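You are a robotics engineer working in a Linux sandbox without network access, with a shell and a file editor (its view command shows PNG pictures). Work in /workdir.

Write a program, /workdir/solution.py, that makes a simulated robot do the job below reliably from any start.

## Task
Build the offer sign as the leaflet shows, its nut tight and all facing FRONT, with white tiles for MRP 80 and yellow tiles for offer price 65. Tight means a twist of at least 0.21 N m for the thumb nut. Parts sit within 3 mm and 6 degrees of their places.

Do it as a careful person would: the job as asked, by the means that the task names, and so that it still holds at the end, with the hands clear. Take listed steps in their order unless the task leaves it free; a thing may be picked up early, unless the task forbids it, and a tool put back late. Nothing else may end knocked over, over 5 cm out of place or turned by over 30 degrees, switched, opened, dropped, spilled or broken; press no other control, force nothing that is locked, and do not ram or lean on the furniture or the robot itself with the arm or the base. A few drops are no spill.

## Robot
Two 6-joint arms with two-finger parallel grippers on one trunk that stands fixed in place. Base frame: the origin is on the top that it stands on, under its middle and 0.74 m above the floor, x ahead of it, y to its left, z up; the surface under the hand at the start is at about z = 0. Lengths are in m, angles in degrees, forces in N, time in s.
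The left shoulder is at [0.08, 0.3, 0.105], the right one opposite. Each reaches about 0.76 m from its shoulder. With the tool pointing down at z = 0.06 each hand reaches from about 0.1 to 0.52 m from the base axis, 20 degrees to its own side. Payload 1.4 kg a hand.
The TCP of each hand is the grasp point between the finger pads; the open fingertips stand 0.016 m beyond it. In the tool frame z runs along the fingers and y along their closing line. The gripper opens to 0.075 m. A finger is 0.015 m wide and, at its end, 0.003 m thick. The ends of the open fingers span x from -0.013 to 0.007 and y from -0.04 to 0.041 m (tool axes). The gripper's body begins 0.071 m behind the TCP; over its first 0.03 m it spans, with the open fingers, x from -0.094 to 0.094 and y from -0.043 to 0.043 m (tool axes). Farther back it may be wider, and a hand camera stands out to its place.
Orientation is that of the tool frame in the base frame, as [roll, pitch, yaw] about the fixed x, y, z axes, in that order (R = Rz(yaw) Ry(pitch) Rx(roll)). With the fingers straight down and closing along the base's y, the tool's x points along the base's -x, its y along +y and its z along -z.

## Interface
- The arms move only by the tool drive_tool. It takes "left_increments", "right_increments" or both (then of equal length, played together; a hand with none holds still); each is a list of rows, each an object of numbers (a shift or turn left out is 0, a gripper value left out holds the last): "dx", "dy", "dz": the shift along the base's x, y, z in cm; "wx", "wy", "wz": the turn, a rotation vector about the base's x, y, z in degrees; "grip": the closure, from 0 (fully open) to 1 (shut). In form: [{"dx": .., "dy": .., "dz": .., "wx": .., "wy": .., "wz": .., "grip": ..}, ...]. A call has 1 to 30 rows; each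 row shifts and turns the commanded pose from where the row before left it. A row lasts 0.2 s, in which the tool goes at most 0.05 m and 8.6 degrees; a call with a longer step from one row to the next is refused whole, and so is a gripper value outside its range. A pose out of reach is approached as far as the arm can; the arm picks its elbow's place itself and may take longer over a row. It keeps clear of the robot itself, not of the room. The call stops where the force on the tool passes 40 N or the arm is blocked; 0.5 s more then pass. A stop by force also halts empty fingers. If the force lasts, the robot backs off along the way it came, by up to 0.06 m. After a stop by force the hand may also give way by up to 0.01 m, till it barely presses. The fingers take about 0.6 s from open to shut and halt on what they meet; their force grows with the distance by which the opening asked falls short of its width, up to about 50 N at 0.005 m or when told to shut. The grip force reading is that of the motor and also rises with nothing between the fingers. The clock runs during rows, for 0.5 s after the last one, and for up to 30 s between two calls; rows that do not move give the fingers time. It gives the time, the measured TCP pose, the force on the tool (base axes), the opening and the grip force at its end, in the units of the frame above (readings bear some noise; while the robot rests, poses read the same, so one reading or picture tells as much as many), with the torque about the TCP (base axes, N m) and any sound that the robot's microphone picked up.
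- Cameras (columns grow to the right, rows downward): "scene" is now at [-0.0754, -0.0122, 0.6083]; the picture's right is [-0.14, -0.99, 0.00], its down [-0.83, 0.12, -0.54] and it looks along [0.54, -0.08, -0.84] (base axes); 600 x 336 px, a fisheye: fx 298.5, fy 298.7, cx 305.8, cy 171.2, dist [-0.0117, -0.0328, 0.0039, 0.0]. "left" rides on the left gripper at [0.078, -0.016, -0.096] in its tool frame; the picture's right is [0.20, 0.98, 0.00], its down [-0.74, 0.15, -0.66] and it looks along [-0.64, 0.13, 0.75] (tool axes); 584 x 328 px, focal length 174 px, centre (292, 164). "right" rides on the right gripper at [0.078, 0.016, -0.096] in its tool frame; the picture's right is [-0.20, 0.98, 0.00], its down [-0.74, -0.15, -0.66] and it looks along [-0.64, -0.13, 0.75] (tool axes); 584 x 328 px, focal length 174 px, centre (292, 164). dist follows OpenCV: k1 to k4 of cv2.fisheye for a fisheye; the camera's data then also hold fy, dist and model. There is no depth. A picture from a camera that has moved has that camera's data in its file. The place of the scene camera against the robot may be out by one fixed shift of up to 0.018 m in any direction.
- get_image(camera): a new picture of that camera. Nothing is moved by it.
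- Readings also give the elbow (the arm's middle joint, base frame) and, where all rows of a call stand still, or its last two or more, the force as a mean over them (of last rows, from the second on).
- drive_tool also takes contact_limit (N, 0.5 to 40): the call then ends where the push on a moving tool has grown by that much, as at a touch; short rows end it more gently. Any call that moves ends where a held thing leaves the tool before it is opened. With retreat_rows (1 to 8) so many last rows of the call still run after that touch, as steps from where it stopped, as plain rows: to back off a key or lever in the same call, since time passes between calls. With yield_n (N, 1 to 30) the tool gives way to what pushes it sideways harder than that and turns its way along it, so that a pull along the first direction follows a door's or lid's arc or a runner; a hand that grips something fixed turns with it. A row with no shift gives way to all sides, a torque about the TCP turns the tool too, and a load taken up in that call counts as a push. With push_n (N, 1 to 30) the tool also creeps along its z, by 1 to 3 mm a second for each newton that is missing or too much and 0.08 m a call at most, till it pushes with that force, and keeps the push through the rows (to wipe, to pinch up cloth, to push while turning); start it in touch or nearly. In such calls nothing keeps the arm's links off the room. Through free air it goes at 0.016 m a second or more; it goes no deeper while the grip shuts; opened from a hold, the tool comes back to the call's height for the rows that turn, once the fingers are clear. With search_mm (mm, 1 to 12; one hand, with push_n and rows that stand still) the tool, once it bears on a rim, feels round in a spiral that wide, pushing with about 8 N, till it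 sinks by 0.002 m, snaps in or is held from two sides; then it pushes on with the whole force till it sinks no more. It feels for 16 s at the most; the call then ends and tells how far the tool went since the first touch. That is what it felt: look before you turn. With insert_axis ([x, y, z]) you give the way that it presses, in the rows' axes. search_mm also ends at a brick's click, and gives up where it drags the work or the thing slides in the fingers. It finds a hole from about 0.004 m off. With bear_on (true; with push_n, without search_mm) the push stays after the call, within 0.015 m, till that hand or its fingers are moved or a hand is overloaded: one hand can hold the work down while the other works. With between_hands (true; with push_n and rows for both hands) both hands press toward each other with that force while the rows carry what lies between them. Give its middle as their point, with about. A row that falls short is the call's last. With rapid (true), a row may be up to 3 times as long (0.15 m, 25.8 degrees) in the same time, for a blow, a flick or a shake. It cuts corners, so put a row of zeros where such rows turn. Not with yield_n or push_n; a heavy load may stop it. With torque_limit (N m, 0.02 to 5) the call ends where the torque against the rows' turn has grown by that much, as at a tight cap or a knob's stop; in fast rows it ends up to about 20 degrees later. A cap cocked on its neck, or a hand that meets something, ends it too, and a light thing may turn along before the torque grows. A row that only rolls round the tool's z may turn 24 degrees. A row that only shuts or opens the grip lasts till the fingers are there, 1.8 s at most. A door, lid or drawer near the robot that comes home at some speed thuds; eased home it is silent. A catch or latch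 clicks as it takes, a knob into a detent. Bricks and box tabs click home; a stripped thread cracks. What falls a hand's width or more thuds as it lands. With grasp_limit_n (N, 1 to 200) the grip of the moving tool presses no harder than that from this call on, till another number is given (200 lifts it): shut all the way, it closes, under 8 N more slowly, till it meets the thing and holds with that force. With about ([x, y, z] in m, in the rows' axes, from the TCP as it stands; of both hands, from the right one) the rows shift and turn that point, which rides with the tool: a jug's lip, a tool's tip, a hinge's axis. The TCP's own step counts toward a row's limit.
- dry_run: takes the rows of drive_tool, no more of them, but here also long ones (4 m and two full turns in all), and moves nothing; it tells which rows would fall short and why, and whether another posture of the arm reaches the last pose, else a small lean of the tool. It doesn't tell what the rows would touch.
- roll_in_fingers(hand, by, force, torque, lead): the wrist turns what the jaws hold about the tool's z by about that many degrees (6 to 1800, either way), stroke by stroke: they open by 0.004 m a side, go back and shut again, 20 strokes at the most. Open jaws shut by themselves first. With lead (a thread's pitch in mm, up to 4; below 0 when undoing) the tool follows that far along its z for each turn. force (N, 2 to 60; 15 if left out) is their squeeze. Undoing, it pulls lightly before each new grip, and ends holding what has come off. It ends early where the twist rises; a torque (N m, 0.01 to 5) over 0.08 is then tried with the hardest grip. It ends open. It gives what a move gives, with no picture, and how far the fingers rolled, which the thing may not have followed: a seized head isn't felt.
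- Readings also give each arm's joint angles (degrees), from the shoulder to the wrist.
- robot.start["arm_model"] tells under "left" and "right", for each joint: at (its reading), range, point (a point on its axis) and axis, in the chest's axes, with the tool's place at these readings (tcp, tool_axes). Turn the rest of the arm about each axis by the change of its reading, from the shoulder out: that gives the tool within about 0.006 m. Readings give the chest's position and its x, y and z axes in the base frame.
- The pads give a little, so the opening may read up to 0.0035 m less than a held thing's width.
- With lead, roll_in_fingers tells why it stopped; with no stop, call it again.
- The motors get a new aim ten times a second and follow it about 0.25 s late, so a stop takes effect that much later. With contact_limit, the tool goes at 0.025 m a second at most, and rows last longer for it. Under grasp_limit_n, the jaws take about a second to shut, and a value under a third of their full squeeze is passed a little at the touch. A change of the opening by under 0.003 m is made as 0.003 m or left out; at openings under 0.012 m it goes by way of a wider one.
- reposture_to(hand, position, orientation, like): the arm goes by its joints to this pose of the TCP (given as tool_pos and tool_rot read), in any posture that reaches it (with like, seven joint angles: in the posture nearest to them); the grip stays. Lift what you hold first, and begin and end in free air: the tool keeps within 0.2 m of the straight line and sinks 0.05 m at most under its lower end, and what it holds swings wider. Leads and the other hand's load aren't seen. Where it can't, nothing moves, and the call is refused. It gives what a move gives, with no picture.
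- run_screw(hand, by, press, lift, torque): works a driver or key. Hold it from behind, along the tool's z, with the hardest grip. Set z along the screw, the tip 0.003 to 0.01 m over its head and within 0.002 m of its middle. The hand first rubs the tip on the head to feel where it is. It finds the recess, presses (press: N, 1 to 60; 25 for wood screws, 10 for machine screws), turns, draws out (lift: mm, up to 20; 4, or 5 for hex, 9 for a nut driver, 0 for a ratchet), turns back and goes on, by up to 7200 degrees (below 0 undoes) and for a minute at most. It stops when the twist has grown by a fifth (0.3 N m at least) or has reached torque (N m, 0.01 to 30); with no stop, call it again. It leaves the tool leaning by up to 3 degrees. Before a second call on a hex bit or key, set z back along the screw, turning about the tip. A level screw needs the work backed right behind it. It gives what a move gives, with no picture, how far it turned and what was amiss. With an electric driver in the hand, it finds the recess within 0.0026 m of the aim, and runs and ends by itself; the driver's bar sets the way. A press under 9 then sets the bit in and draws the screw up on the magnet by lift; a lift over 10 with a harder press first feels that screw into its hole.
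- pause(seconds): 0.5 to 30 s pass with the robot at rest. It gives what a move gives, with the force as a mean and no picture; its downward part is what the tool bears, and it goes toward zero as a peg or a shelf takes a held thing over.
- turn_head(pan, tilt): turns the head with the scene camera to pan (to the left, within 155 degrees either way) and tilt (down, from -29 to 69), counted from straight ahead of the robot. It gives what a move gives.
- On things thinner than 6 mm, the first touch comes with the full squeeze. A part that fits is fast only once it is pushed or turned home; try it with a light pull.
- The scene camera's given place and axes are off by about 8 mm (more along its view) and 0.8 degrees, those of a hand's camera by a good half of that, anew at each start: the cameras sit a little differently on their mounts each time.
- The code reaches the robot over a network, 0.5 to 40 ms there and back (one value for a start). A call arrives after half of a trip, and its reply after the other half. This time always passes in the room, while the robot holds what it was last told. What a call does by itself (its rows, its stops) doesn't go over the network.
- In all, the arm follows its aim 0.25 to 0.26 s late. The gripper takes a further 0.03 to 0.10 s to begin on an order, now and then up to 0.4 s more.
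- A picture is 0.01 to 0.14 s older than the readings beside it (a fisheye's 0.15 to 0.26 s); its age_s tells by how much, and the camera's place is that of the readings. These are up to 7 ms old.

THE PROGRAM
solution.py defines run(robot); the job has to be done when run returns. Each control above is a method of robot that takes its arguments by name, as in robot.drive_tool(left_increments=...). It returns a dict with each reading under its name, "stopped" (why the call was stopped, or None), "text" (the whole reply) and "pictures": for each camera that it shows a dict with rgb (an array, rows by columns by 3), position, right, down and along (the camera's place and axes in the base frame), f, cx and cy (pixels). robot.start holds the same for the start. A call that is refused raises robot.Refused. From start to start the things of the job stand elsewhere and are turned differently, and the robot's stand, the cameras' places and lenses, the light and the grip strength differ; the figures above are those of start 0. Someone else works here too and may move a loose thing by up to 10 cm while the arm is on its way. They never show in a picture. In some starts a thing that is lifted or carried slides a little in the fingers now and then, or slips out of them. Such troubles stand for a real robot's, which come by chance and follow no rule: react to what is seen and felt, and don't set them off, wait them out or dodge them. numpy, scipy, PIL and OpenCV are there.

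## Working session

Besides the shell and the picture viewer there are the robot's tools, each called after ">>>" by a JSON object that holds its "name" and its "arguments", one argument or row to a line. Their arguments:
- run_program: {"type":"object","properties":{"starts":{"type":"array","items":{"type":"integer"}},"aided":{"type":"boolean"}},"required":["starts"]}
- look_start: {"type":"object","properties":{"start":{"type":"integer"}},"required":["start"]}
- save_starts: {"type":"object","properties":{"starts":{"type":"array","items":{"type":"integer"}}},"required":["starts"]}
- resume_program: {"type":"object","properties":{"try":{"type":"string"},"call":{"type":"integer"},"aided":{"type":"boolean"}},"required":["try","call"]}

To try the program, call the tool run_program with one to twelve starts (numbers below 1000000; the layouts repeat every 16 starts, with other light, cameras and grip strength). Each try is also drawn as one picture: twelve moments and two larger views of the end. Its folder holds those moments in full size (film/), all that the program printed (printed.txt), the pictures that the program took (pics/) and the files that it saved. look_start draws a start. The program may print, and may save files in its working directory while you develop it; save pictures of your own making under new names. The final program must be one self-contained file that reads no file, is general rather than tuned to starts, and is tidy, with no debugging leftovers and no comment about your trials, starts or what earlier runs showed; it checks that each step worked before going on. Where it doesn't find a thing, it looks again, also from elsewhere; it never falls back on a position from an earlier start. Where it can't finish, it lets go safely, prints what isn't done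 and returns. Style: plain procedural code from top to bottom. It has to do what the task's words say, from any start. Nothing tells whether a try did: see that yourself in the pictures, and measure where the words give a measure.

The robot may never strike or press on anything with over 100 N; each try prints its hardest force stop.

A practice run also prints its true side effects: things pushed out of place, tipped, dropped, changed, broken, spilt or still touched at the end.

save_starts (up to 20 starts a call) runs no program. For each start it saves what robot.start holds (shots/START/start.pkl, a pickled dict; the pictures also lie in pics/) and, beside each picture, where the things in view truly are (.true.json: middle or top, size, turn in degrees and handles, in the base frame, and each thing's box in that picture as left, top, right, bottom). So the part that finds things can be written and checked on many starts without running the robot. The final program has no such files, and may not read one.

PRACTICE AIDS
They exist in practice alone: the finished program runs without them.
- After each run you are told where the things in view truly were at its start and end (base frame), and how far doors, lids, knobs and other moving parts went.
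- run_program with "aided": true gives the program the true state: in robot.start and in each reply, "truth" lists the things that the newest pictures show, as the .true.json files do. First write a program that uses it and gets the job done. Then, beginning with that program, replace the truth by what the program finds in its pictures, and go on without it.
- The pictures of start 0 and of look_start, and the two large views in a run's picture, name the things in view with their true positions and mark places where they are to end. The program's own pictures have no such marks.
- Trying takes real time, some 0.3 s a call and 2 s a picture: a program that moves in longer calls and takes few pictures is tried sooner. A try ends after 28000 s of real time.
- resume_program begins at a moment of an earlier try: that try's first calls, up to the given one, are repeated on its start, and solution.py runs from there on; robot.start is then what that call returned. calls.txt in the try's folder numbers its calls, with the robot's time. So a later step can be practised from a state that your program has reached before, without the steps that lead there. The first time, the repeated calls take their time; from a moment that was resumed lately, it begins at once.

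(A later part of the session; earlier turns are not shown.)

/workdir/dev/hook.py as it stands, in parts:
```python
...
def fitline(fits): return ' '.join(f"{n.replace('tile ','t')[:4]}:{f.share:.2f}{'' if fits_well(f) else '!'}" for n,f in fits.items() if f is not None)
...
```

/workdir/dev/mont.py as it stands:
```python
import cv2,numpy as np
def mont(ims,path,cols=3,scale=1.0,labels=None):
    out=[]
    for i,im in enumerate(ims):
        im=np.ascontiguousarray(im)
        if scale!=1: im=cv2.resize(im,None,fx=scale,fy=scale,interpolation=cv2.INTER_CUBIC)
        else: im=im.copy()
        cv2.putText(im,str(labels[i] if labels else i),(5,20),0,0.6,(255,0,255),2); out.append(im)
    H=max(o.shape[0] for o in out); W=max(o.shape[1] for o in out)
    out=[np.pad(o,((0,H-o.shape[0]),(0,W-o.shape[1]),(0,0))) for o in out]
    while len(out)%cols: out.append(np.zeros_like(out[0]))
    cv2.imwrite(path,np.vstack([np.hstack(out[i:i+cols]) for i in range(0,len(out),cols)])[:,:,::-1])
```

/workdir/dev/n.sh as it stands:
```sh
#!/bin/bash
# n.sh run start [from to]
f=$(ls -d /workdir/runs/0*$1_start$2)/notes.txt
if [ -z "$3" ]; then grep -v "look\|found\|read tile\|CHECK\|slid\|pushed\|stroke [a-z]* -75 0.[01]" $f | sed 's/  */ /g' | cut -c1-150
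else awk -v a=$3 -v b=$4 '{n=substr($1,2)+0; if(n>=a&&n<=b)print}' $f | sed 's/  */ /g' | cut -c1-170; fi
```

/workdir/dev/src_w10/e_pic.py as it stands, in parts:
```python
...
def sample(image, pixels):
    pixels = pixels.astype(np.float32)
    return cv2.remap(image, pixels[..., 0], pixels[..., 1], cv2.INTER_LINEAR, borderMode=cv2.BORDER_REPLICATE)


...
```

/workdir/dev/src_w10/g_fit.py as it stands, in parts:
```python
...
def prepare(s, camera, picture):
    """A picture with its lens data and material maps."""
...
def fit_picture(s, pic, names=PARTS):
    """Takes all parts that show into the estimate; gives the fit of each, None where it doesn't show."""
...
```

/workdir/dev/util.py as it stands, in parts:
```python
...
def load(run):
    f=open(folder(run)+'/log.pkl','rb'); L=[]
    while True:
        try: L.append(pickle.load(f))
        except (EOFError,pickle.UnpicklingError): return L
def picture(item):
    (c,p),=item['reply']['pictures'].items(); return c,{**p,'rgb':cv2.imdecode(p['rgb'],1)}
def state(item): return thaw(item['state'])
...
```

```bash
cd /workdir && cat src/l_hold.py
```

```text
from k_seek import *
# ---------------------------------------------------------------- taking hold of parts
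# A hold is the tool's pose in the part's frame. The pads lie on upright faces, and the tool may lean along them.
# Holds in one row of a table differ only by a spin that leaves a round part as it is.

RIMS = {"table": 0.0, "foot": ROD_TOP, "rail": RAIL_HEIGHT, "rack": RACK_TOP, "stand": STAND_TOP}


def hold_table(kind, width, opening, spots, most_lean, turns, spins=1):
    """The holds of a kind of part, but for those in which the hand would touch the part or what it stands on."""
    solids, finger = MODELS[kind].solids, FINGER_SKIN + [0, opening / 2, 0]
    top, holds, dislikes, hovers = max(body.corners[:, 2].max() for body in solids), [], [], []
    for x, z in spots:
        for lean in np.arange(-most_lean, most_lean + 1, 7) * DEG:
            hold = shift(x, 0, z) @ turn(1, lean) @ DOWN
            points = apply(hold, np.vstack([finger, HAND_SKINS["left"]]))
            if depth_in(solids, points).max() < -0.006 and points[:, 2].min() > 0.001:
                for yaw in np.arange(turns) / turns * 2 * np.pi:
                    holds.append(turn(2, yaw + np.arange(spins) / spins * 2 * np.pi) @ hold)
                    dislikes.append(0.5 * abs(lean) + 3 * abs(x))
                    hovers.append(max(top + 0.028 - z, 0.04) + 0.02)
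    return SimpleNamespace(width=width, opening=opening, holds=np.array(holds), dislike=np.array(dislikes),
                           hover=np.array(hovers))


def lying_holds():
    """The holds of a column on its side, by either end. Those that lean far along it can stand it up."""
    spins = turn(2, np.arange(16) * np.pi / 8)
    spins = np.vstack([spins, raised(turn(0, np.pi), COLUMN_HEIGHT) @ spins])
    holds = np.array([spins @ shift(0.007, 0, z) @ turn(1, lean * DEG) @ DOWN @ turn(2, roll)
                      for z in (0.035, 0.047, 0.059) for lean in (48, 56, 64, 77, 90) for roll in (0, np.pi)])
    return SimpleNamespace(width=0.026, opening=0.044, holds=holds, dislike=20 * (0.059 - holds[:, 0, 2, 3]),
                           hover=np.full(len(holds), 0.06))


HOLDS = {
    "foot": hold_table("foot", 0.008, 0.04, [(0, 0.082)], 28, 24),
    "column": hold_table("column", 0.026, 0.052, [(0, 0.045), (0, 0.058)], 35, 1, 16),
    "rail": hold_table("rail", 0.028, 0.052, [(0, 0.0225)], 35, 2),
    "nut": hold_table("nut", 0.031, 0.055, [(0, 0.0195)], 21, 1, 16),
    "white": hold_table("white", 0.012, 0.034, [(0, 0.044), (0, 0.053)], 42, 2),
    "header": hold_table("header", 0.008, 0.04, [(x, z) for x in (0, -0.05) for z in (0.095, 0.108, 0.12)], 42, 2),
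}
HOLDS["yellow"], HOLDS["lying column"] = HOLDS["white"], lying_holds()
END_HOLDS = {"rail": hold_table("rail", 0.028, 0.052, [(x, 0.0225) for x in (-0.1, -0.05, 0.05, 0.1)], 35, 2)}
DRAG_HOLDS = {"foot": HOLDS["foot"], "rail": hold_table("rail", 0.028, 0.052, [(-0.06, 0.0225), (0.06, 0.0225)], 35, 2)}


def station(s, parent, place):
    """A place for a part on a parent: its pose, and how far it has to go straight up from there to be free."""
    return SimpleNamespace(pose=pose_of(s, parent) @ place, draw=max(RIMS[parent] - place[2, 3], 0) + 0.004)


def station_of(s, name):
    return station(s, s.things[name].parent, s.things[name].pose)


def joint_margin(q):
    """1 is plenty of room in all joints, 0 none."""
    return np.minimum(joint_room(q) / (6 * DEG) + 0.1, 1)


def clear_margin(s, hand, name, end, kind, at, bodies):
    """The hand's clearance as it comes down open, shuts and lifts; 1 is plenty, 0 none."""
    tools, hovers = end.pose @ kind.holds[at], kind.hover[at[0]]
    heights = np.array([0 * hovers, 0.3 * hovers, 0.6 * hovers, hovers])
    q = within_reach(s, hand, raised(tools, heights))
    coming = arm_room(s, hand, q, kind.opening, bodies + [(name, end.pose, s.things[name].model.solids)], leeway=0.008)
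    q = within_reach(s, hand, raised(tools, np.array([[0], [0.5], [1]]) * (end.draw + 0.012)))
    leaving = arm_room(s, hand, q, kind.width, bodies, leeway=0.008)
    return (np.minimum(coming.min(0) - 0.002, leaving.min(0)) - 0.001) / 0.007


def best_carry(s, name, start, goal, least=0.0, kind=None):
    """The hand and the holds at both ends that leave most margin; None if none leaves `least`."""
    kind, ends, best = kind or HOLDS["lying column" if lies(start.pose) else s.things[name].kind], (start, goal), None
    bodies = obstacles(s, HANDS, [name] + riders_of(s, name))
    for hand in HANDS:
        q = np.array([[motor_angles(s, hand, raised(end.pose @ kind.holds, height)) for height in (0, end.draw)] for end in ends])
        margins, unchecked = joint_margin(q).min(1), np.ones(q[:, 0].shape[:-1], bool)
        dislike = kind.dislike[:, None] + np.nan_to_num(np.abs(q[:, 0, ..., 4:]) @ [0.15, 0.06])
        dislike += sum(np.linalg.norm((end.pose - BASE[hand])[:2, 3]) for end in ends)
        while True:
            worth = np.where(margins > least, margins - dislike, -np.inf)
            rows = np.argsort(-worth.max(-1).min(0))[:5]
            spins = np.argsort(-worth[:, rows], axis=-1)[..., :3]
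            row, (first, last), top = rows[0], spins[:, 0, 0], worth[:, rows[0]].max(-1).min()
            if top <= (best.worth if best else -np.inf):
                break
            if not unchecked[[0, 1], row, [first, last]].any():
                best = SimpleNamespace(worth=top, margin=margins[[0, 1], row, [first, last]].min(), hand=hand,
                                       kind=kind, hold=kind.holds[row, first], last_hold=kind.holds[row, last],
                                       hover=kind.hover[row])
                break
            for k, end in enumerate(ends):
                at = np.repeat(rows, spins.shape[-1]), spins[k].ravel()
                room = clear_margin(s, hand, name, end, kind, at, bodies)
                margins[k][at], unchecked[k][at] = np.minimum(margins[k][at], room), False
    return best


def look_before_grasp(s, hand, name, first):
    """Makes sure that the part is still there. One in a holder can only lean, so from close by it need not show."""
    loose = parent_of(s, name) == "table"
    for lean in (1, 4):
        loosen(s, name, spread_of(0, 0, 0, lean * (first and name not in LOOSE), 0, 0))
        pic = look(s, hand)
        if pic.doubtful and look(s, "scene").moved:
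            raise Setback("something has been moved")
        fit = pic.fits[name]
        if fit is None or fits_well(fit) or not loose and (fit.share > 0.25 or not first):
            return
    if loose and not riders_of(s, name):
        forget(s, name)
    raise Setback(f"the {name} doesn't show where it was")


def approach(s, name, hand, hold, hover, opening):
    """Brings the open fingers round a part."""
    def tool(height):
        return raised(pose_of(s, name) @ hold, height)

    park(s, OTHER[hand])
    set_opening(s, hand, opening)
    travel(s, hand, within_reach(s, hand, tool(hover)))
    for k, height in enumerate((0.014, 0.002)):
        look_before_grasp(s, hand, name, k == 0)
        line_to(s, hand, tool(height), pace=0.6, rest=2)
    if settle(s, hand, tool(0), np.eye(4), spread_of(1.2, 0.9, 1, 1.5, 2, 1.5)) > 3:
        raise Setback(f"the fingers don't get round the {name}")


def grasp(s, name, hand, force=200):
    kind = HOLDS[s.things[name].kind]
    set_opening(s, hand, 0, grasp_limit_n=force)
    if abs(s.arms[hand].width + 0.001 - kind.width) > 0.003:
        note("missed", hand, s)
        set_opening(s, hand, kind.opening)
        loosen(s, name, spread_of(4, 4, 1, 2, 2, 5))
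        raise Setback(f"the fingers didn't close on the {name}")


def allow_for_slide(s, name, distance, angle):
    """A held part may have slid along the pads by so many millimetres and degrees."""
    loosen(s, name, spread_of(distance, 0.1, distance, 0.04, angle, 0.04), inverse(s.things[name].pose))


def pick(s, name, carry):
    """Takes a part and lifts it free. The pads centre it between them and lay its faces along them."""
    hand, start = carry.hand, station_of(s, name)
    note("PICK", name, hand, carry.margin, carry.hold @ DOWN)
    approach(s, name, hand, carry.hold, carry.hover, carry.kind.opening)
    grasp(s, name, hand)
    offset = to_twist(inverse(pose_of(s, hand)) @ pose_of(s, name) @ carry.hold) * [1, 0, 1, 0, 1, 0]
    enter(s, name, hand, from_twist(offset) @ inverse(carry.last_hold), np.zeros(6), s.things[name].kind)
    loosen(s, name, spread_of(1.5, 0.3, 1.5, 0.4, 1.5, 0.4), carry.last_hold)
    line_to(s, hand, raised(pose_of(s, hand), start.draw + 0.02), pace=0.4, rest=2)
    note("lifted", hand, s)


def move_part(s, name, pose, **options):
    """Takes a held part along a straight line to the pose."""
    thing = s.things[name]
    line_to(s, thing.parent, pose @ inverse(thing.pose), thing.pose[:3, 3], **options)


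def carry_to(s, name, pose):
    thing = s.things[name]
    travel(s, thing.parent, within_reach(s, thing.parent, pose @ inverse(thing.pose), thing.pose[:3, 3]), pace=0.7)


def let_go(s, name, parent, place, spread):
    """Lets the part come to rest between the barely opened fingers, enters it at its place and draws the hand up."""
    thing = s.things[name]
    hand = thing.parent
    relax(s, hand)
    set_opening(s, hand, HOLDS[thing.kind].width + 0.005)
    set_opening(s, hand, HOLDS[thing.kind].opening)
    enter(s, name, parent, place, spread, thing.kind)
    tool = pose_of(s, hand)
    line_to(s, hand, raised(tool, max(skin_of(s, name)[:, 2].max() + 0.035 - tool[2, 3], 0.04)), pace=0.6, rest=2)


def set_down(s, name, spot):
    """Stands a held part on the table."""
    hand = parent_of(s, name)
    carry_to(s, name, raised(spot, 0.025))
    allow_for_slide(s, name, 2, 3)
    look(s, hand)
    move_part(s, name, raised(spot, -0.003), pace=0.25, rest=3)
    let_go(s, name, "table", on_table(pose_of(s, name)), table_spread(name, spot, 3, 2))
    look(s, hand)
    note("set down", name, s)


def free_spots(s, name, keep_clear=()):
    """Poses on the table, in random order, where the head has seen room all round the part."""
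    x, y, yaw = s.random.uniform([0.1, -0.42, -np.pi], [0.52, 0.42, np.pi], (1500, 3)).T
    poses = shift(x, y, 0) @ turn(2, yaw)
    if lies(pose_of(s, name)):
        poses[::3] = poses[::3] @ LYING
    points = apply(poses, PART_SKINS[s.things[name].kind][::2])
    room = clearance(s, obstacles(s, HANDS, [name]) + list(keep_clear), points, table=False).min(-1)
    cells = ((points[..., :2] - GRID[0, 0]) / (2 * CELL)).T
    room = np.minimum(room, 2 * CELL * ndimage.map_coordinates(ndimage.distance_transform_edt(s.seen), cells).min(0) + 0.02)
    return poses[room > min(0.035, 0.7 * room.max())]


def put_down(s, name):
    """Stands a held part on the nearest free spot that the hand reaches with the hold it has."""
    check_table(s)
    thing, spots = s.things[name], free_spots(s, name)
    q = motor_angles(s, thing.parent, spots @ inverse(thing.pose))
    room = arm_room(s, thing.parent, q, HOLDS[thing.kind].opening, obstacles(s, [thing.parent]), leeway=0.008)
    margins = np.minimum(joint_margin(q), room / 0.015)
    if margins.max() < 0.3:
        raise Setback(f"there is no spot to put the {name} down")
    set_down(s, name, spots[np.argmax(margins - np.linalg.norm((spots - pose_of(s, name))[:, :2, 3], axis=1))])


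def needs_detour(s, name, goal):
    """Whether a part would get to its goal much more easily from another spot on the table."""
    direct = best_carry(s, name, station_of(s, name), goal)
    least = direct.margin + 0.35 if direct else 0
    return least < 0.85 and best_carry(s, name, goal, goal, least) is not None


def set_aside(s, name, later, goal, keep_clear=()):
    """Moves a part to a free spot from which it can be carried to its goal, as things will stand `later`."""
    start, spots, best = station_of(s, name), free_spots(s, name, keep_clear), None
    kind = None if best_carry(s, name, start, start, 0.3) else END_HOLDS.get(name)
    way = sum(np.linalg.norm((spots - end.pose)[:, :2, 3], axis=1) for end in (start, goal))
    for spot in spots[np.argsort(way)][:80]:
        between, least = station(s, "table", spot), best[0] if best else 0.1
        second = best_carry(later, name, between, goal, least)
        first = second and best_carry(s, name, start, between, least, kind)
        if first:
            best = min(first.margin, second.margin), first, spot
            if best[0] > 0.8:
                break
    if best is None:
        raise Setback(f"there is no spot to set the {name} aside")
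    pick(s, name, best[1])
    set_down(s, name, best[2])
```

```bash
cd /workdir/dev && ./n.sh 34 69 150 166 | cut -c1-220; ./n.sh 34 69 381 404 | cut -c1-220; cat vw.py; cat util.py
```

```text
#150 193s look scene rack:0.97 stan:1.00 foot:0.88 rail:1.00 nut:1.00 colu:0.98
#150 195s PICK nut right 1 [ 0. 0. 19.5 0. 0. 67.5]
#154 198s look right foot:0.51 stan:0.81 nut:0.76
#155 199s look scene stan:1.00 rail:1.00 nut:1.00
#157 201s look right foot:0.23! stan:1.00 nut:0.32!
#158 202s look scene stan:1.00 rail:1.00 nut:1.00
#159 203s look right foot:0.27! stan:1.00 nut:0.32!
#160 204s look scene stan:1.00 rail:1.00 nut:1.00
#160 204s SETBACK the nut doesn't show where it was 
#163 208s look scene rack:1.00 stan:1.00 foot:0.91 rail:1.00 colu:0.98
#163 208s found nut 1 err [ 0. -0.7 -0. -0. ]
#164 210s look scene rack:0.97 stan:1.00 foot:0.95 rail:1.00 nut:1.00 colu:0.96
#164 217s site 160 [166.8 28.2 0. 0. 0. -82.4] 2.43 3.77 ['rail', 'nut']
#164 217s SETBACK there is no spot to set the rail aside 
#165 220s look scene rack:1.00 stan:1.00 foot:0.94 rail:1.00 nut:1.00 colu:0.92
#166 222s look scene rack:0.97 stan:1.00 foot:0.96 rail:1.00 nut:1.00 colu:0.93
#166 229s site 136 [152.4 -51.5 0. 0. 0. -82.4] 1.9 3.2 ['rail']
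#166 230s PICK rail right 1 [ 0. 0. 22.5 0. 0. 0. ]
#381 439s look scene rack:0.99 stan:1.00 foot:0.90 rail:0.95 nut:1.00 colu:0.70
#381 439s PICK nut right 1 [ 0. 0. 19.5 5.5 -5.5 89.9]
#385 442s look right foot:0.53 rail:1.00 stan:0.95 head:0.90 nut:0.53
#386 442s look scene rack:0.48 stan:0.91 foot:0.82 rail:0.96 nut:0.98 colu:0.46
#388 444s look right foot:0.83 rail:1.00 stan:0.90 nut:0.21!
#389 444s look scene rack:0.44! stan:0.87 foot:0.88 rail:0.95 nut:0.69 colu:0.73
#390 445s look right foot:0.83 rail:1.00 stan:0.91 nut:0.21!
#391 446s look scene rack:0.44! stan:0.90 foot:0.84 rail:0.94 nut:0.69 colu:0.60
#391 446s SETBACK the nut doesn't show where it was 
#394 448s look scene rack:1.00 stan:1.00 foot:0.91 rail:0.95 colu:0.62
#394 448s found nut 1 err [ 0.3 -0.1 0. -0. ]
#394 449s PICK nut right 1 [ 0. 0. 19.5 5.5 -5.5 89.9]
#398 451s look right foot:0.61 rail:1.00 stan:0.97 head:0.89 nut:0.40!
#399 452s look scene rack:0.48 stan:1.00 foot:0.89 rail:0.93 nut:0.94 colu:0.39!
#400 453s look right foot:0.53 rail:1.00 stan:0.97 head:0.91 nut:0.43!
#401 454s look scene rack:0.48 stan:1.00 foot:0.89 rail:0.94 nut:0.94 colu:0.52
#401 454s SETBACK the nut doesn't show where it was 
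#404 456s look scene rack:1.00 stan:1.00 foot:0.93 rail:0.96 colu:0.69
#404 456s found nut 1 err [ 0.2 -0.2 0. -0. ]
#404 457s PICK nut right 1 [ 0. 0. 19.5 5.5 -5.5 89.9]
from util import *
note=lambda *a:None
ims=[]
for spec in sys.argv[1].split('+'):
    run,ns=spec.split(':'); L={it['n']:it for it in load(run)}
    for n in map(int,ns.split(',')):
        while L[n]['name']!='get_image': n+=1
        it=L[n]; s=state(it); c,p=picture(it); pic=SimpleNamespace(rgb=p['rgb']); fits={}
        if c+' camera' in s.things and len(sys.argv)<3:
            pic=prepare(s,c,p)
            if c in HANDS and s.arms[c].width>0.03 and not held_by(s,c): fit_fingers(s,pic,c)
            fits=fit_picture(s,pic); print(n,c,fitline(fits))
        im=overlay(pic,fits,2); cv2.putText(im,f'{run} {n}',(5,25),0,.8,(255,0,255),2); ims.append(im)
if len(ims)>1:
    W=876 if len(ims)<=4 else 584; cols=2 if len(ims)<=4 else 3
    ims=[cv2.resize(im,(W,W*328//584),interpolation=cv2.INTER_AREA) for im in ims]
    ims+=[0*ims[0]]*(-len(ims)%cols); ims=[np.vstack([np.hstack(ims[k:k+cols]) for k in range(0,len(ims),cols)])]
cv2.imwrite('/workdir/v/a.png',ims[0][...,::-1])
import sys,pickle,time,glob,re,os
from mont import mont
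_src=[re.sub(r'^from (?:[a-z]_\w+) import \*\n','',open(f).read(),flags=re.M) for f in sorted(glob.glob('/workdir/src/[a-z]_*.py'))+['/workdir/dev/hook.py']]
for _f,_t in zip(sorted(glob.glob('/workdir/src/[a-z]_*.py'))+['/workdir/dev/hook.py'],_src): exec(compile(('\n' if 'a_math' not in _f and 'hook' not in _f else '')+_t,_f,'exec'))
def overlay(pic,fits,scale=2):
    im=cv2.resize(pic.rgb.astype(np.uint8),None,fx=scale,fy=scale,interpolation=cv2.INTER_CUBIC)
    for n,f in fits.items():
        if f is None: continue
        ok=fits_well(f)
        for p,g in zip(f.edges.pixel,f.found):
            p=(p+0.5)*scale-0.5
            cv2.circle(im,(int(p[0]*16),int(p[1]*16)),max(16,scale*5),((0,255,255) if g else (0,0,255)) if ok else ((255,160,0) if g else (255,0,255)),-1,cv2.LINE_AA,4)
    return im
def folder(run):
    run=str(run); a,_,b=run.partition('/')
    return sorted(glob.glob(f'/workdir/runs/{int(a):03d}_start{b or "*"}'))[0]
def load(run):
    f=open(folder(run)+'/log.pkl','rb'); L=[]
    while True:
        try: L.append(pickle.load(f))
        except (EOFError,pickle.UnpicklingError): return L
def picture(item):
    (c,p),=item['reply']['pictures'].items(); return c,{**p,'rgb':cv2.imdecode(p['rgb'],1)}
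def state(item): return thaw(item['state'])
def ck(run,label): return thaw(pickle.load(open(folder(run)+f'/ck_{label}.pkl','rb'))[0])
```

```bash
cd /workdir && cat src/g_fit.py src/e_pic.py
```

```text
from f_filter import *
# ---------------------------------------------------------------- fitting the parts to a picture

PIXEL_NOISE = 0.9
FIT_SLACK = spread_of(0.12, 0.12, 0.12, 0.06, 0.06, 0.06)  # what a close picture can't tell, however many edges it has


def prepare(s, camera, picture):
    """A picture with its lens data and material maps."""
    rgb = picture["rgb"].astype(np.float32)
    pic = SimpleNamespace(camera=camera + " camera", rgb=rgb, size=np.array(rgb.shape[1::-1]), slopes={},
                          focal=np.array([picture["f"], picture.get("fy", picture["f"])]),
                          centre=np.array([picture["cx"], picture["cy"]]) - 0.5,
                          dist=np.r_[picture["dist"][::-1], 1] if picture.get("model") == "fisheye" else None)
    colour = table_colour(pic, pose_of(s, pic.camera))
    if colour is not None:
        s.table[camera] = colour
    pic.table = s.table.get(camera, np.full(3, np.percentile(rgb, 70))).astype(np.float32)
    pic.maps = material_maps(cv2.GaussianBlur(rgb, (0, 0), 0.6) / pic.table)
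    return pic


def unhidden(pic, bodies, name, eye, points):
    """Which points, given in the camera's frame, lie in the picture with nothing before them."""
    keep = in_frame(pic, points)
    for other, pose, solids in bodies:
        if other != pic.camera and keep.any():
            local = inverse(pose) @ eye
            grow = -0.4 * MM if other == name else 0.8 * MM
            keep[keep] = ~hides(solids, local[:3, 3], apply(local, points[keep]), grow)
    return keep


def visible_rows(pic, bodies, name, part, eye, view):
    """The edges of a part that show when it has the pose `view` in the camera's frame."""
    rows = facing_edges(part, inverse(view)[:3, 3])
    bodies = [body for body in bodies if body[0] != name] + [(name, eye @ view, part.solids)]
    rows = rows[unhidden(pic, bodies, name, eye, apply(view, rows[:, :3]))]
    sight = rows[:, :3] - inverse(view)[:3, 3]
    return rows[np.linalg.norm(np.cross(sight, rows[:, 3:6]), axis=1) > 0.3 * np.linalg.norm(sight, axis=1)]


def edge_image(pic, rows, view):
    """Pixels and normals of the edge samples, and how the pixels move with a twist of the part."""
    pixel = project(pic, apply(view, rows[:, :3]))
    moves = np.stack([project(pic, apply(view, rows[:, :3] + 1e-6 * axis)) - pixel for axis in np.eye(3)], -1) / 1e-6
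    tangent = np.einsum("nij,nj->ni", moves, rows[:, 3:6])
    normal = tangent[:, ::-1] * [-1, 1] / np.linalg.norm(tangent, axis=1, keepdims=True)
    motion = np.concatenate([moves, np.cross(rows[:, None, :3], moves)], -1)
    left, right = rows[:, 6].astype(int), rows[:, 7].astype(int)
    return SimpleNamespace(pixel=pixel, normal=normal, motion=motion, slope=np.einsum("ni,nij->nj", normal, motion),
                           facing=rows[:, 8], left=left, right=right,
                           border=(left < METAL) & (left != right) & (right != HOLE))


def material_slopes(pic, blur):
    if blur not in pic.slopes:
        maps = cv2.GaussianBlur(pic.maps[..., :METAL], (0, 0), blur)
        pic.slopes[blur] = np.stack(np.gradient(maps, axis=(1, 0)), -1) * blur * 2.5
    return pic.slopes[blur]


def rough_twist(pic, edges, cov):
    """Random search, within the covariance, for the twist that lays the outline on its material's border."""
    values, vectors = np.linalg.eigh(cov)
    root, use = vectors * np.sqrt(np.maximum(values, 0)), edges.border
    motion, random = edges.motion[use] @ root, np.random.default_rng(0)
    best, scale, reach = np.zeros(6), 1.0, np.sqrt((motion ** 2).sum() / use.sum())
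    while reach * scale > 1:
        tries = best + scale * np.vstack([np.zeros(6), random.normal(size=(1500, 6))])
        pixels = np.rint(edges.pixel[use] + np.einsum("nij,kj->kni", motion, tries)).astype(int)
        columns, rows = np.moveaxis(np.clip(pixels, 0, pic.size - 1), -1, 0)
        slopes = material_slopes(pic, int(np.clip(0.6 * reach * scale + 0.5, 1, 4)))[rows, columns, edges.left[use]]
        score = -np.minimum((slopes * edges.normal[use]).sum(-1), 0.2).mean(1)
        best, scale = tries[np.argmax(score - 0.008 * (tries ** 2).sum(1))], 0.4 * scale
    return root @ best


def distinctness(edges):
    """How much each edge sample counts: less where they crowd, little beside a band too thin or too glancing to show its colour."""
    gaps = edges.pixel[:, None] - edges.pixel
    distance, across = np.linalg.norm(gaps, axis=2), np.abs(np.einsum("nmi,ni->nm", gaps, edges.normal))
    thin = (np.abs(edges.normal @ edges.normal.T) > 0.97) & (across > 0.4) & (across < 2.5) & (distance < 6)
    return np.where(thin.any(1) | (edges.facing < 0.25), 0.2, 1) / np.maximum((distance < 2).sum(1) / 2, 1)


def fit_part(pic, bodies, name, part, eye, view, cov):
    """Fits a part's edges, starting from its expected pose in the camera's frame; None if too little shows."""
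    rows = visible_rows(pic, bodies, name, part, eye, view)
    edges = edge_image(pic, rows, view)
    coloured = edges.border.sum() >= 10
    if not coloured and (edges.left == METAL).sum() < 20:
        return None
    slack = np.diag(FIT_SLACK ** 2) * max(1, np.linalg.norm(view[:3, 3]) / 0.15) ** 3
    prior = np.linalg.inv(cov + slack)
    twist, widest = rough_twist(pic, edges, cov) if coloured else np.zeros(6), 3.0
    for step in range(6):
        fitted = view @ from_twist(twist)
        if step in (0, 3):
            rows = visible_rows(pic, bodies, name, part, eye, fitted)
            if len(rows) < 10:
                return None
        edges = edge_image(pic, rows, fitted)
        spread = np.clip(np.sqrt(np.einsum("ni,ij,nj->n", edges.slope, cov, edges.slope)), 0.9, max(widest, 0.9))
        offset, trust = find_edges(pic, edges, spread)
        change = np.zeros(6)
        for _ in range(3):
            weights = trust / (1 + ((offset - edges.slope @ change) / (0.6 * spread)) ** 2) ** 2 / PIXEL_NOISE ** 2
            weight = edges.slope.T @ (edges.slope * weights[:, None])
            pull = edges.slope.T @ (weights * offset)
            change = np.linalg.solve(weight + prior, pull - prior @ twist)
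        twist, widest = twist + change, 0.7 * widest
    found = (trust > 0.2) & (np.abs(offset - edges.slope @ change) < 1)
    metal = edges.left == METAL
    telling = [edges.border] * int(coloured) + [metal] * int(not coloured or name == "column" and metal.sum() >= 20)
    counted = np.array(telling) * distinctness(edges)
    measured = np.linalg.solve(weight + 1e-3 * prior, pull + 1e-3 * prior @ change)
    return SimpleNamespace(
        view=fitted @ from_twist(change), measured=fitted @ from_twist(measured), edges=edges, found=found,
        weight=weight @ np.linalg.inv(np.eye(6) + slack @ weight),
        share=(counted @ found / np.maximum(counted.sum(1), 5)).max(), surprise=twist @ prior @ twist,
        lengthwise=np.average(found, weights=edges.slope[:, 2 if name == "column" else 0] ** 2 + 1e-9))


def fits_well(fit):
    return fit is not None and fit.share > 0.45 and fit.surprise < 45


def fit_into_estimate(s, pic, name, label, part, offset=np.eye(4)):
    """Fits a part that rides on `name` and, if it fits, takes it into the estimate."""
    view, slope = relative(s, name, pic.camera)
    slope = adjoint(inverse(offset)) @ slope
    fit = fit_part(pic, all_bodies(s), label, part, pose_of(s, pic.camera), view @ offset, slope @ s.cov @ slope.T)
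    if fit is not None and parent_of(s, name) in HANDS:
        if np.linalg.norm((fit.view - view)[:3, 3]) > 0.005:
            fit.share *= 0.68  # a long slide in the fingers takes clearer proof
        if name == "column":
            fit.share *= fit.lengthwise  # its sides fit however far it has slid
    if fits_well(fit):
        weight = fit.weight
        if name in HANDS:
            weight = weight @ np.linalg.inv(np.eye(6) + np.diag(spread_of(0.4, 0.25, 0.6, 0.3, 0.3, 0.3) ** 2) @ weight)
        observe(s, name, pic.camera, fit.measured, weight, offset)
    return fit


def fit_fingers(s, pic, hand):
    """The open fingers in the hand's own picture tell how the camera sits on it."""
    for side, finger in FINGERS.items():
        fit_into_estimate(s, pic, hand, f"{hand} finger {side}", finger, finger_offset(s, hand, side))


def fit_picture(s, pic, names=PARTS):
    """Takes all parts that show into the estimate; gives the fit of each, None where it doesn't show."""
    fits = {}
    for again in (False, True):
        for name in names:
            if name in s.things and not (again and (fits[name] is None or fits_well(fits[name]))):
                fits[name] = fit_into_estimate(s, pic, name, name, s.things[name].model)
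    return fits


def fit_together(s, pic, hand):
    """Fits the parts to a hand's picture so that most of them agree.

    A part that has been moved draws the camera after it if it is fitted first. So where several don't fit, other
    parts are tried first, and at last the arm's errors are sought anew.
    """
    def take(cov, errors, poses):
        s.cov, s.arms[hand].errors, s.arms[OTHER[hand]].errors = cov.copy(), *errors
        for thing, pose in zip(s.things.values(), poses):
            thing.pose = pose

    def estimate():
        return s.cov.copy(), (s.arms[hand].errors, s.arms[OTHER[hand]].errors), [thing.pose for thing in s.things.values()]

    start, trials, at = estimate(), [], s.arms[hand].at
    for first, anew in ((0, 0), (1, 0), (2, 0), (0, 1), (2, 1)):
        take(*start)
        s.cov[at, at] += anew * np.diag(ARM_SPREAD ** 2)
        fits = fit_picture(s, pic, PARTS[first:] + PARTS[:first])
        weights = {name: 0.3 if name in TILES else 1 for name in fits if fits[name] is not None}
        amiss = sum(weights[name] for name in weights if fits[name].share < 0.3)
        trials.append((sum(weights[name] for name in weights if fits_well(fits[name])) - amiss - 2.5 * anew - 0.4 * first,
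                       fits, estimate()))
        if amiss < 1.8:
            break
    _, fits, best = max(trials, key=lambda trial: trial[0])
    take(*best)
    return fits
from d_hand import *
# ---------------------------------------------------------------- pictures

EDGE_BIAS = 0.2  # pixels by which blur moves an edge toward its darker side


def project(pic, points):
    """Pixels of points given in the camera's frame."""
    x, y, z = np.moveaxis(points, -1, 0)
    if pic.dist is None:
        scale = 1 / np.maximum(z, MM)
    else:
        radius = np.hypot(x, y) + 1e-12
        angle = np.arctan2(radius, z)
        scale = angle * np.polyval(pic.dist, angle ** 2) / radius
    return np.stack([x * scale, y * scale], -1) * pic.focal + pic.centre


def sight_lines(pic, pixels):
    """Directions, in the camera's frame, in which the pixels look."""
    flat = (pixels - pic.centre) / pic.focal
    if pic.dist is None:
        return np.concatenate([flat, np.ones_like(flat[..., :1])], -1)
    angle = radius = np.linalg.norm(flat, axis=-1, keepdims=True) + 1e-12
    for _ in range(8):
        angle = radius / np.polyval(pic.dist, angle ** 2)
    return np.concatenate([flat * np.sin(angle) / radius, np.cos(angle)], -1)


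def sample(image, pixels):
    pixels = pixels.astype(np.float32)
    return cv2.remap(image, pixels[..., 0], pixels[..., 1], cv2.INTER_LINEAR, borderMode=cv2.BORDER_REPLICATE)


def in_frame(pic, points, margin=3):
    pixels = project(pic, points)
    return (points[..., 2] > 0.02) & (pixels > margin).all(-1) & (pixels < pic.size - 1 - margin).all(-1)


def table_colour(pic, eye):
    """Colour of the bare table top, or None where too little of it shows."""
    rows, columns = np.mgrid[2:pic.size[1]:5, 2:pic.size[0]:5]
    lines = sight_lines(pic, np.stack([columns, rows], -1)) @ eye[:3, :3].T
    spots = eye[:3, 3] - lines * eye[2, 3] / np.minimum(lines[..., 2:], -0.001)
    colours = pic.rgb[rows, columns]
    bright = colours.max(-1)
    bare = (np.abs(spots[..., :2] - [0.26, 0]) < [0.26, 0.42]).all(-1) & (bright > 80) & (colours.min(-1) > 0.68 * bright)
    return np.median(colours[bare], 0) if bare.sum() > 150 else None


def material_maps(colours):
    """Likeness to each material of colours that are given relative to the table top's."""
    r, g, b = np.moveaxis(colours, -1, 0)
    top = colours.max(-1)
    r_g, g_b, r_b = (r - g) / (top + 0.06), (g - b) / (top + 0.06), (r - b) / (top + 0.06)
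    maps = np.ones(top.shape + (8,), np.float32)
    maps[..., RED] = ramp(r_g, 0.22, 0.42) * ramp(g_b, 0.17, 0.08)
    maps[..., YELLOW] = ramp(np.minimum(r_b, g_b), 0.35, 0.55) * ramp(r_g, 0.2, 0.1) * ramp(top, 0.25, 0.4)
    maps[..., GREEN] = ramp(-r_g, 0.03, 0.11) * ramp(g_b, 0.05, 0.15) * ramp(top, 0.85, 0.65)
    maps[..., WOOD] = ramp(r_b, 0.12, 0.25) * ramp(r_g, 0.05, 0.12) * ramp(r_g, 0.45, 0.35) * ramp(g_b, 0.03, 0.08)
    maps[..., DARK] = ramp(top, 0.72, 0.48) * ramp((np.maximum(r, g) - b) / (top + 0.35), 0.15, 0.07)
    maps[..., GREY] = ramp(np.maximum(r_b - 0.2, g_b), 0.02, -0.08) * ramp(top, 0.12, 0.25)
    maps[..., PALE] = maps[..., GREY] * ramp(top, 0.45, 0.7)
    return maps


def facing_edges(part, eye):
    """The part's edges that face an eye in its frame: point, tangent, material on the left and on the right, facing.

    The right material is -1 on the part's outline, where something else lies behind the edge.
    The facing tells how squarely the eye sees the face beside the edge.
    """
    edges = part.edges
    view = eye - edges[:, :3]
    view /= np.linalg.norm(view, axis=1, keepdims=True)
    left, right = (edges[:, 6:9] * view).sum(1), (edges[:, 9:12] * view).sum(1)
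    left_seen, right_seen, rim = left > 0.02, right > 0.02, edges[:, 13] == HOLE
    crease = (np.minimum(left, right) > 0.1) & (part.creases | (edges[:, 12] != edges[:, 13]))
    keep = np.where(rim, left > 0.15, (left_seen != right_seen) | crease)
    rows = [np.c_[edges[:, :3], edges[:, 3:6] * np.where(left_seen, 1, -1)[:, None],
                  np.where(left_seen, edges[:, 12], edges[:, 13]), np.where(crease | rim, edges[:, 13], -1),
                  np.maximum(left, right)][keep]]
    distance = np.hypot(eye[0], eye[1])
    for radius, low, high, material, count in part.rods:
        for side in (-1, 1) if distance > 1.2 * radius else ():
            angle = np.arctan2(eye[1], eye[0]) + side * np.arccos(radius / distance)
            rows += [[radius * np.cos(angle), radius * np.sin(angle), z, 0, 0, side, material, -1, 1]
                     for z in np.linspace(low, high, count + 2)[1:-1]]
    return np.vstack(rows)


def hides(solids, eye, points, grow):
    """Which of the points the solids hide from the eye, all in one frame; eyes and points broadcast."""
    hidden = False
    for planes in (body.planes for body in solids):
        rate = (points - eye) @ planes[:, :3].T + 1e-12
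        crossing = (grow - planes[:, 3] - eye @ planes[:, :3].T) / rate
        enter, leave = np.where(rate < 0, crossing, 0).max(-1), np.where(rate > 0, crossing, 1).min(-1)
        hidden = hidden | (np.maximum(enter, 0) < np.minimum(leave, 1))
    return hidden


def find_edges(pic, edges, spread):
    """Looks along each edge sample's normal for the step that suits its materials: offset and trust."""
    reach = int(5 * max(0.8, spread.max())) + 5
    steps = np.arange(-reach, reach + 1) * 0.5
    at = edges.pixel[:, None] + steps[:, None] * edges.normal[:, None]
    along = edges.normal[:, None, ::-1] * [1, -1]
    colours = sum(sample(pic.rgb, at + k * along) for k in (-1, 0, 1)) / 3
    maps = np.concatenate([sample(pic.maps[..., :4], at), sample(pic.maps[..., 4:], at)], -1)
    each = np.arange(len(at))
    left, right = maps[each, :, edges.left], maps[each, :, np.minimum(edges.right, METAL)]
    change = colours[:, 6:-4] - colours[:, 4:-6]
    strength = np.linalg.norm(change, axis=2)
    beyond = np.select(
        [edges.right[:, None] == HOLE, edges.right[:, None] >= 0, edges.left[:, None] >= GREY],
        [change[..., 0] < 0, np.maximum(right[:, 9:-1], right[:, 8:-2]), 1.0],
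        1 - 0.85 * np.minimum(left[:, 9:-1], left[:, 8:-2]))
    trust = np.maximum(left[:, 1:-9], left[:, 2:-8]) * beyond * strength / (strength + 14)
    trust[:, 1:-1] *= (strength[:, 1:-1] >= strength[:, :-2]) & (strength[:, 1:-1] > strength[:, 2:])
    trust[:, [0, -1]] = 0
    strongest = cv2.dilate(strength, np.ones((1, 9), np.uint8)) + 1e-6
    rank = trust * (strength / strongest) ** 2 * np.exp(-0.5 * (steps[5:-5] / spread[:, None]) ** 2)
    best = np.clip(rank.argmax(1), 1, rank.shape[1] - 2)
    a, b, c = (strength[each, best + k] for k in (-1, 0, 1))
    offset = steps[5:-5][best] + 0.25 * np.clip((a - c) / np.minimum(a - 2 * b + c, -1e-6), -1, 1)
    offset += EDGE_BIAS * np.sign(change[each, best].sum(1))
    return offset, trust[each, best] * (rank[each, best] > 0.01)
```

```bash
cd /workdir/dev && python vw.py 34/69:157,388,398,400
```

```text
157 right foot:0.23! stan:1.00 nut:0.32!
388 right foot:0.83 rail:1.00 stan:0.90 nut:0.21!
398 right foot:0.61 rail:1.00 stan:0.97 head:0.89 nut:0.40!
400 right foot:0.53 rail:1.00 stan:0.97 head:0.91 nut:0.43!
```

View /workdir/v/a.png

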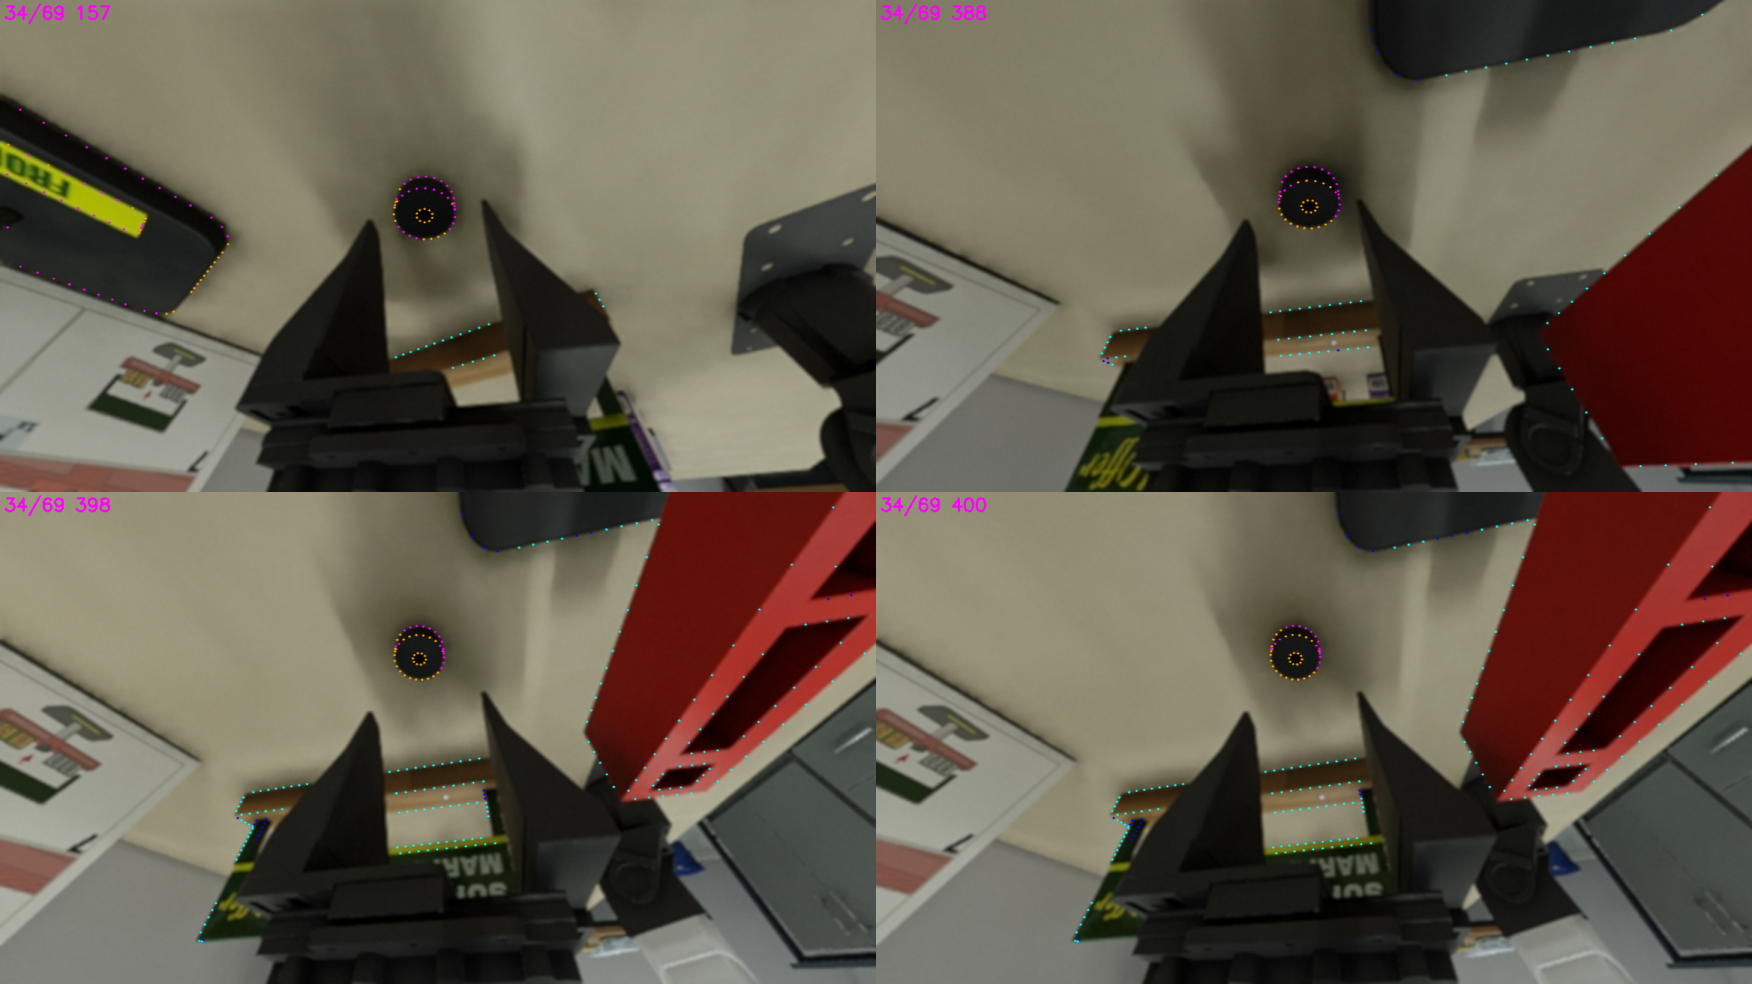

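```bash
cd /workdir/dev && cat t8.py; cat > t23.py <<'EOF'
from util import *
import util
util.note=lambda *a:None
for spec in sys.argv[1].split('+'):
    run,ns=spec.split(':'); L={it['n']:it for it in load(run)}
    for n in map(int,ns.split(',')):
        it=L[n]; s=state(it); c,p=picture(it); pic=prepare(s,c,p); fits=fit_picture(s,pic); f=fits['nut']
        print(run,n,c,pic.table,fitline(fits))
        e=f.edges
        for k in np.flatnonzero(e.border)[::4]:
            at=e.pixel[k]+np.array([-4,-2.5,0,2,3,5])[:,None]*e.normal[k]
            col=sample(pic.rgb,at[None])[0]/pic.table
            print(int(f.found[k]),e.right[k],np.round(col.max(1),2),np.round(col[:,0]-col[:,2],2))
EOF
python t23.py 34/69:388,398; ./n.sh 34 51 | grep -B1 SETBACK
```

```text
from util import *
note=lambda *a:None
import collections
# shares of the held part and of tiles/column, on logged pictures
out=collections.defaultdict(list)
for run in sys.argv[1].split(','):
    L=[i for i in load(run) if i['state']]
    for it in L[::int(sys.argv[2])]:
        s=state(it); s.seen=False; c,p=picture(it)
        if c+' camera' not in s.things: continue
        pic=prepare(s,c,p); fits=fit_picture(s,pic,[n for n in PARTS if c in HANDS or n not in TILES+['header']])
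        for n,f in fits.items():
            if f is not None:
                par=parent_of(s,n); out[s.things[n].kind,'own' if par==c else 'held' if par in HANDS else 'scene' if c=='scene' else 'rest'].append(f.share)
for k in sorted(out): v=np.array(out[k]); print(k,len(v),'med %.2f p10 %.2f <.45: %.2f'%(np.median(v),np.percentile(v,10),(v<.45).mean()))
34/69 388 right [130. 126. 103.] foot:0.83 rail:1.00 stan:0.90 nut:0.21!
1 -1 [0.13 0.11 0.42 0.56 0.56 0.57] [-0.02  0.    0.06  0.08  0.08  0.08]
1 -1 [0.14 0.12 0.5  0.66 0.66 0.66] [-0.03 -0.    0.04  0.05  0.05  0.06]
1 -1 [0.13 0.12 0.39 0.54 0.54 0.54] [-0.03 -0.01  0.05  0.08  0.08  0.09]
0 -1 [0.14 0.12 0.33 0.52 0.53 0.55] [-0.04 -0.01  0.04  0.07  0.07  0.09]
0 -1 [0.06 0.06 0.16 0.24 0.25 0.3 ] [0.   0.   0.03 0.04 0.05 0.06]
0 -1 [0.07 0.07 0.2  0.32 0.35 0.41] [-0.    0.01  0.04  0.06  0.07  0.08]
0 -1 [0.16 0.14 0.15 0.2  0.22 0.24] [-0.03 -0.01  0.01  0.02  0.02  0.03]
0 -1 [0.14 0.13 0.3  0.45 0.48 0.51] [-0.03 -0.01  0.03  0.06  0.08  0.08]
34/69 398 right [151. 146. 121.] foot:0.61 rail:1.00 stan:0.97 head:0.89 nut:0.40!
1 -1 [0.17 0.15 0.46 0.63 0.63 0.66] [-0.03 -0.01  0.04  0.06  0.06  0.06]
1 -1 [0.17 0.16 0.47 0.64 0.65 0.67] [-0.04 -0.02  0.04  0.06  0.06  0.06]
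1 -1 [0.18 0.16 0.41 0.56 0.57 0.59] [-0.04 -0.02  0.04  0.07  0.07  0.07]
1 -1 [0.17 0.14 0.4  0.56 0.57 0.6 ] [-0.03 -0.01  0.05  0.08  0.08  0.08]
0 -1 [0.11 0.09 0.29 0.41 0.44 0.48] [0.   0.02 0.05 0.06 0.06 0.07]
0 -1 [0.1  0.1  0.28 0.4  0.42 0.48] [-0.01  0.01  0.04  0.06  0.07  0.08]
0 -1 [0.19 0.17 0.32 0.41 0.43 0.47] [-0.04 -0.02  0.02  0.05  0.06  0.06]
1 -1 [0.17 0.15 0.36 0.49 0.51 0.56] [-0.04 -0.01  0.05  0.08  0.09  0.09]
#44 102s moved rail [ -63.1 52.3 -0.2 -0.3 0.1 -179.4]
#44 102s SETBACK something has been moved 
--
#137 221s PICK nut left 0.958 [ 0. 0. 19.5 1.4 6.9 -22.5]
#146 236s SETBACK the nut doesn't show where it was 
#150 260s PICK nut left 0.955 [ 0. 0. 19.5 1.4 6.9 -22.5]
#159 271s SETBACK the nut doesn't show where it was 
#163 285s PICK nut left 0.965 [ 0. 0. 19.5 1.4 6.9 -22.5]
#172 294s SETBACK the nut doesn't show where it was 
```

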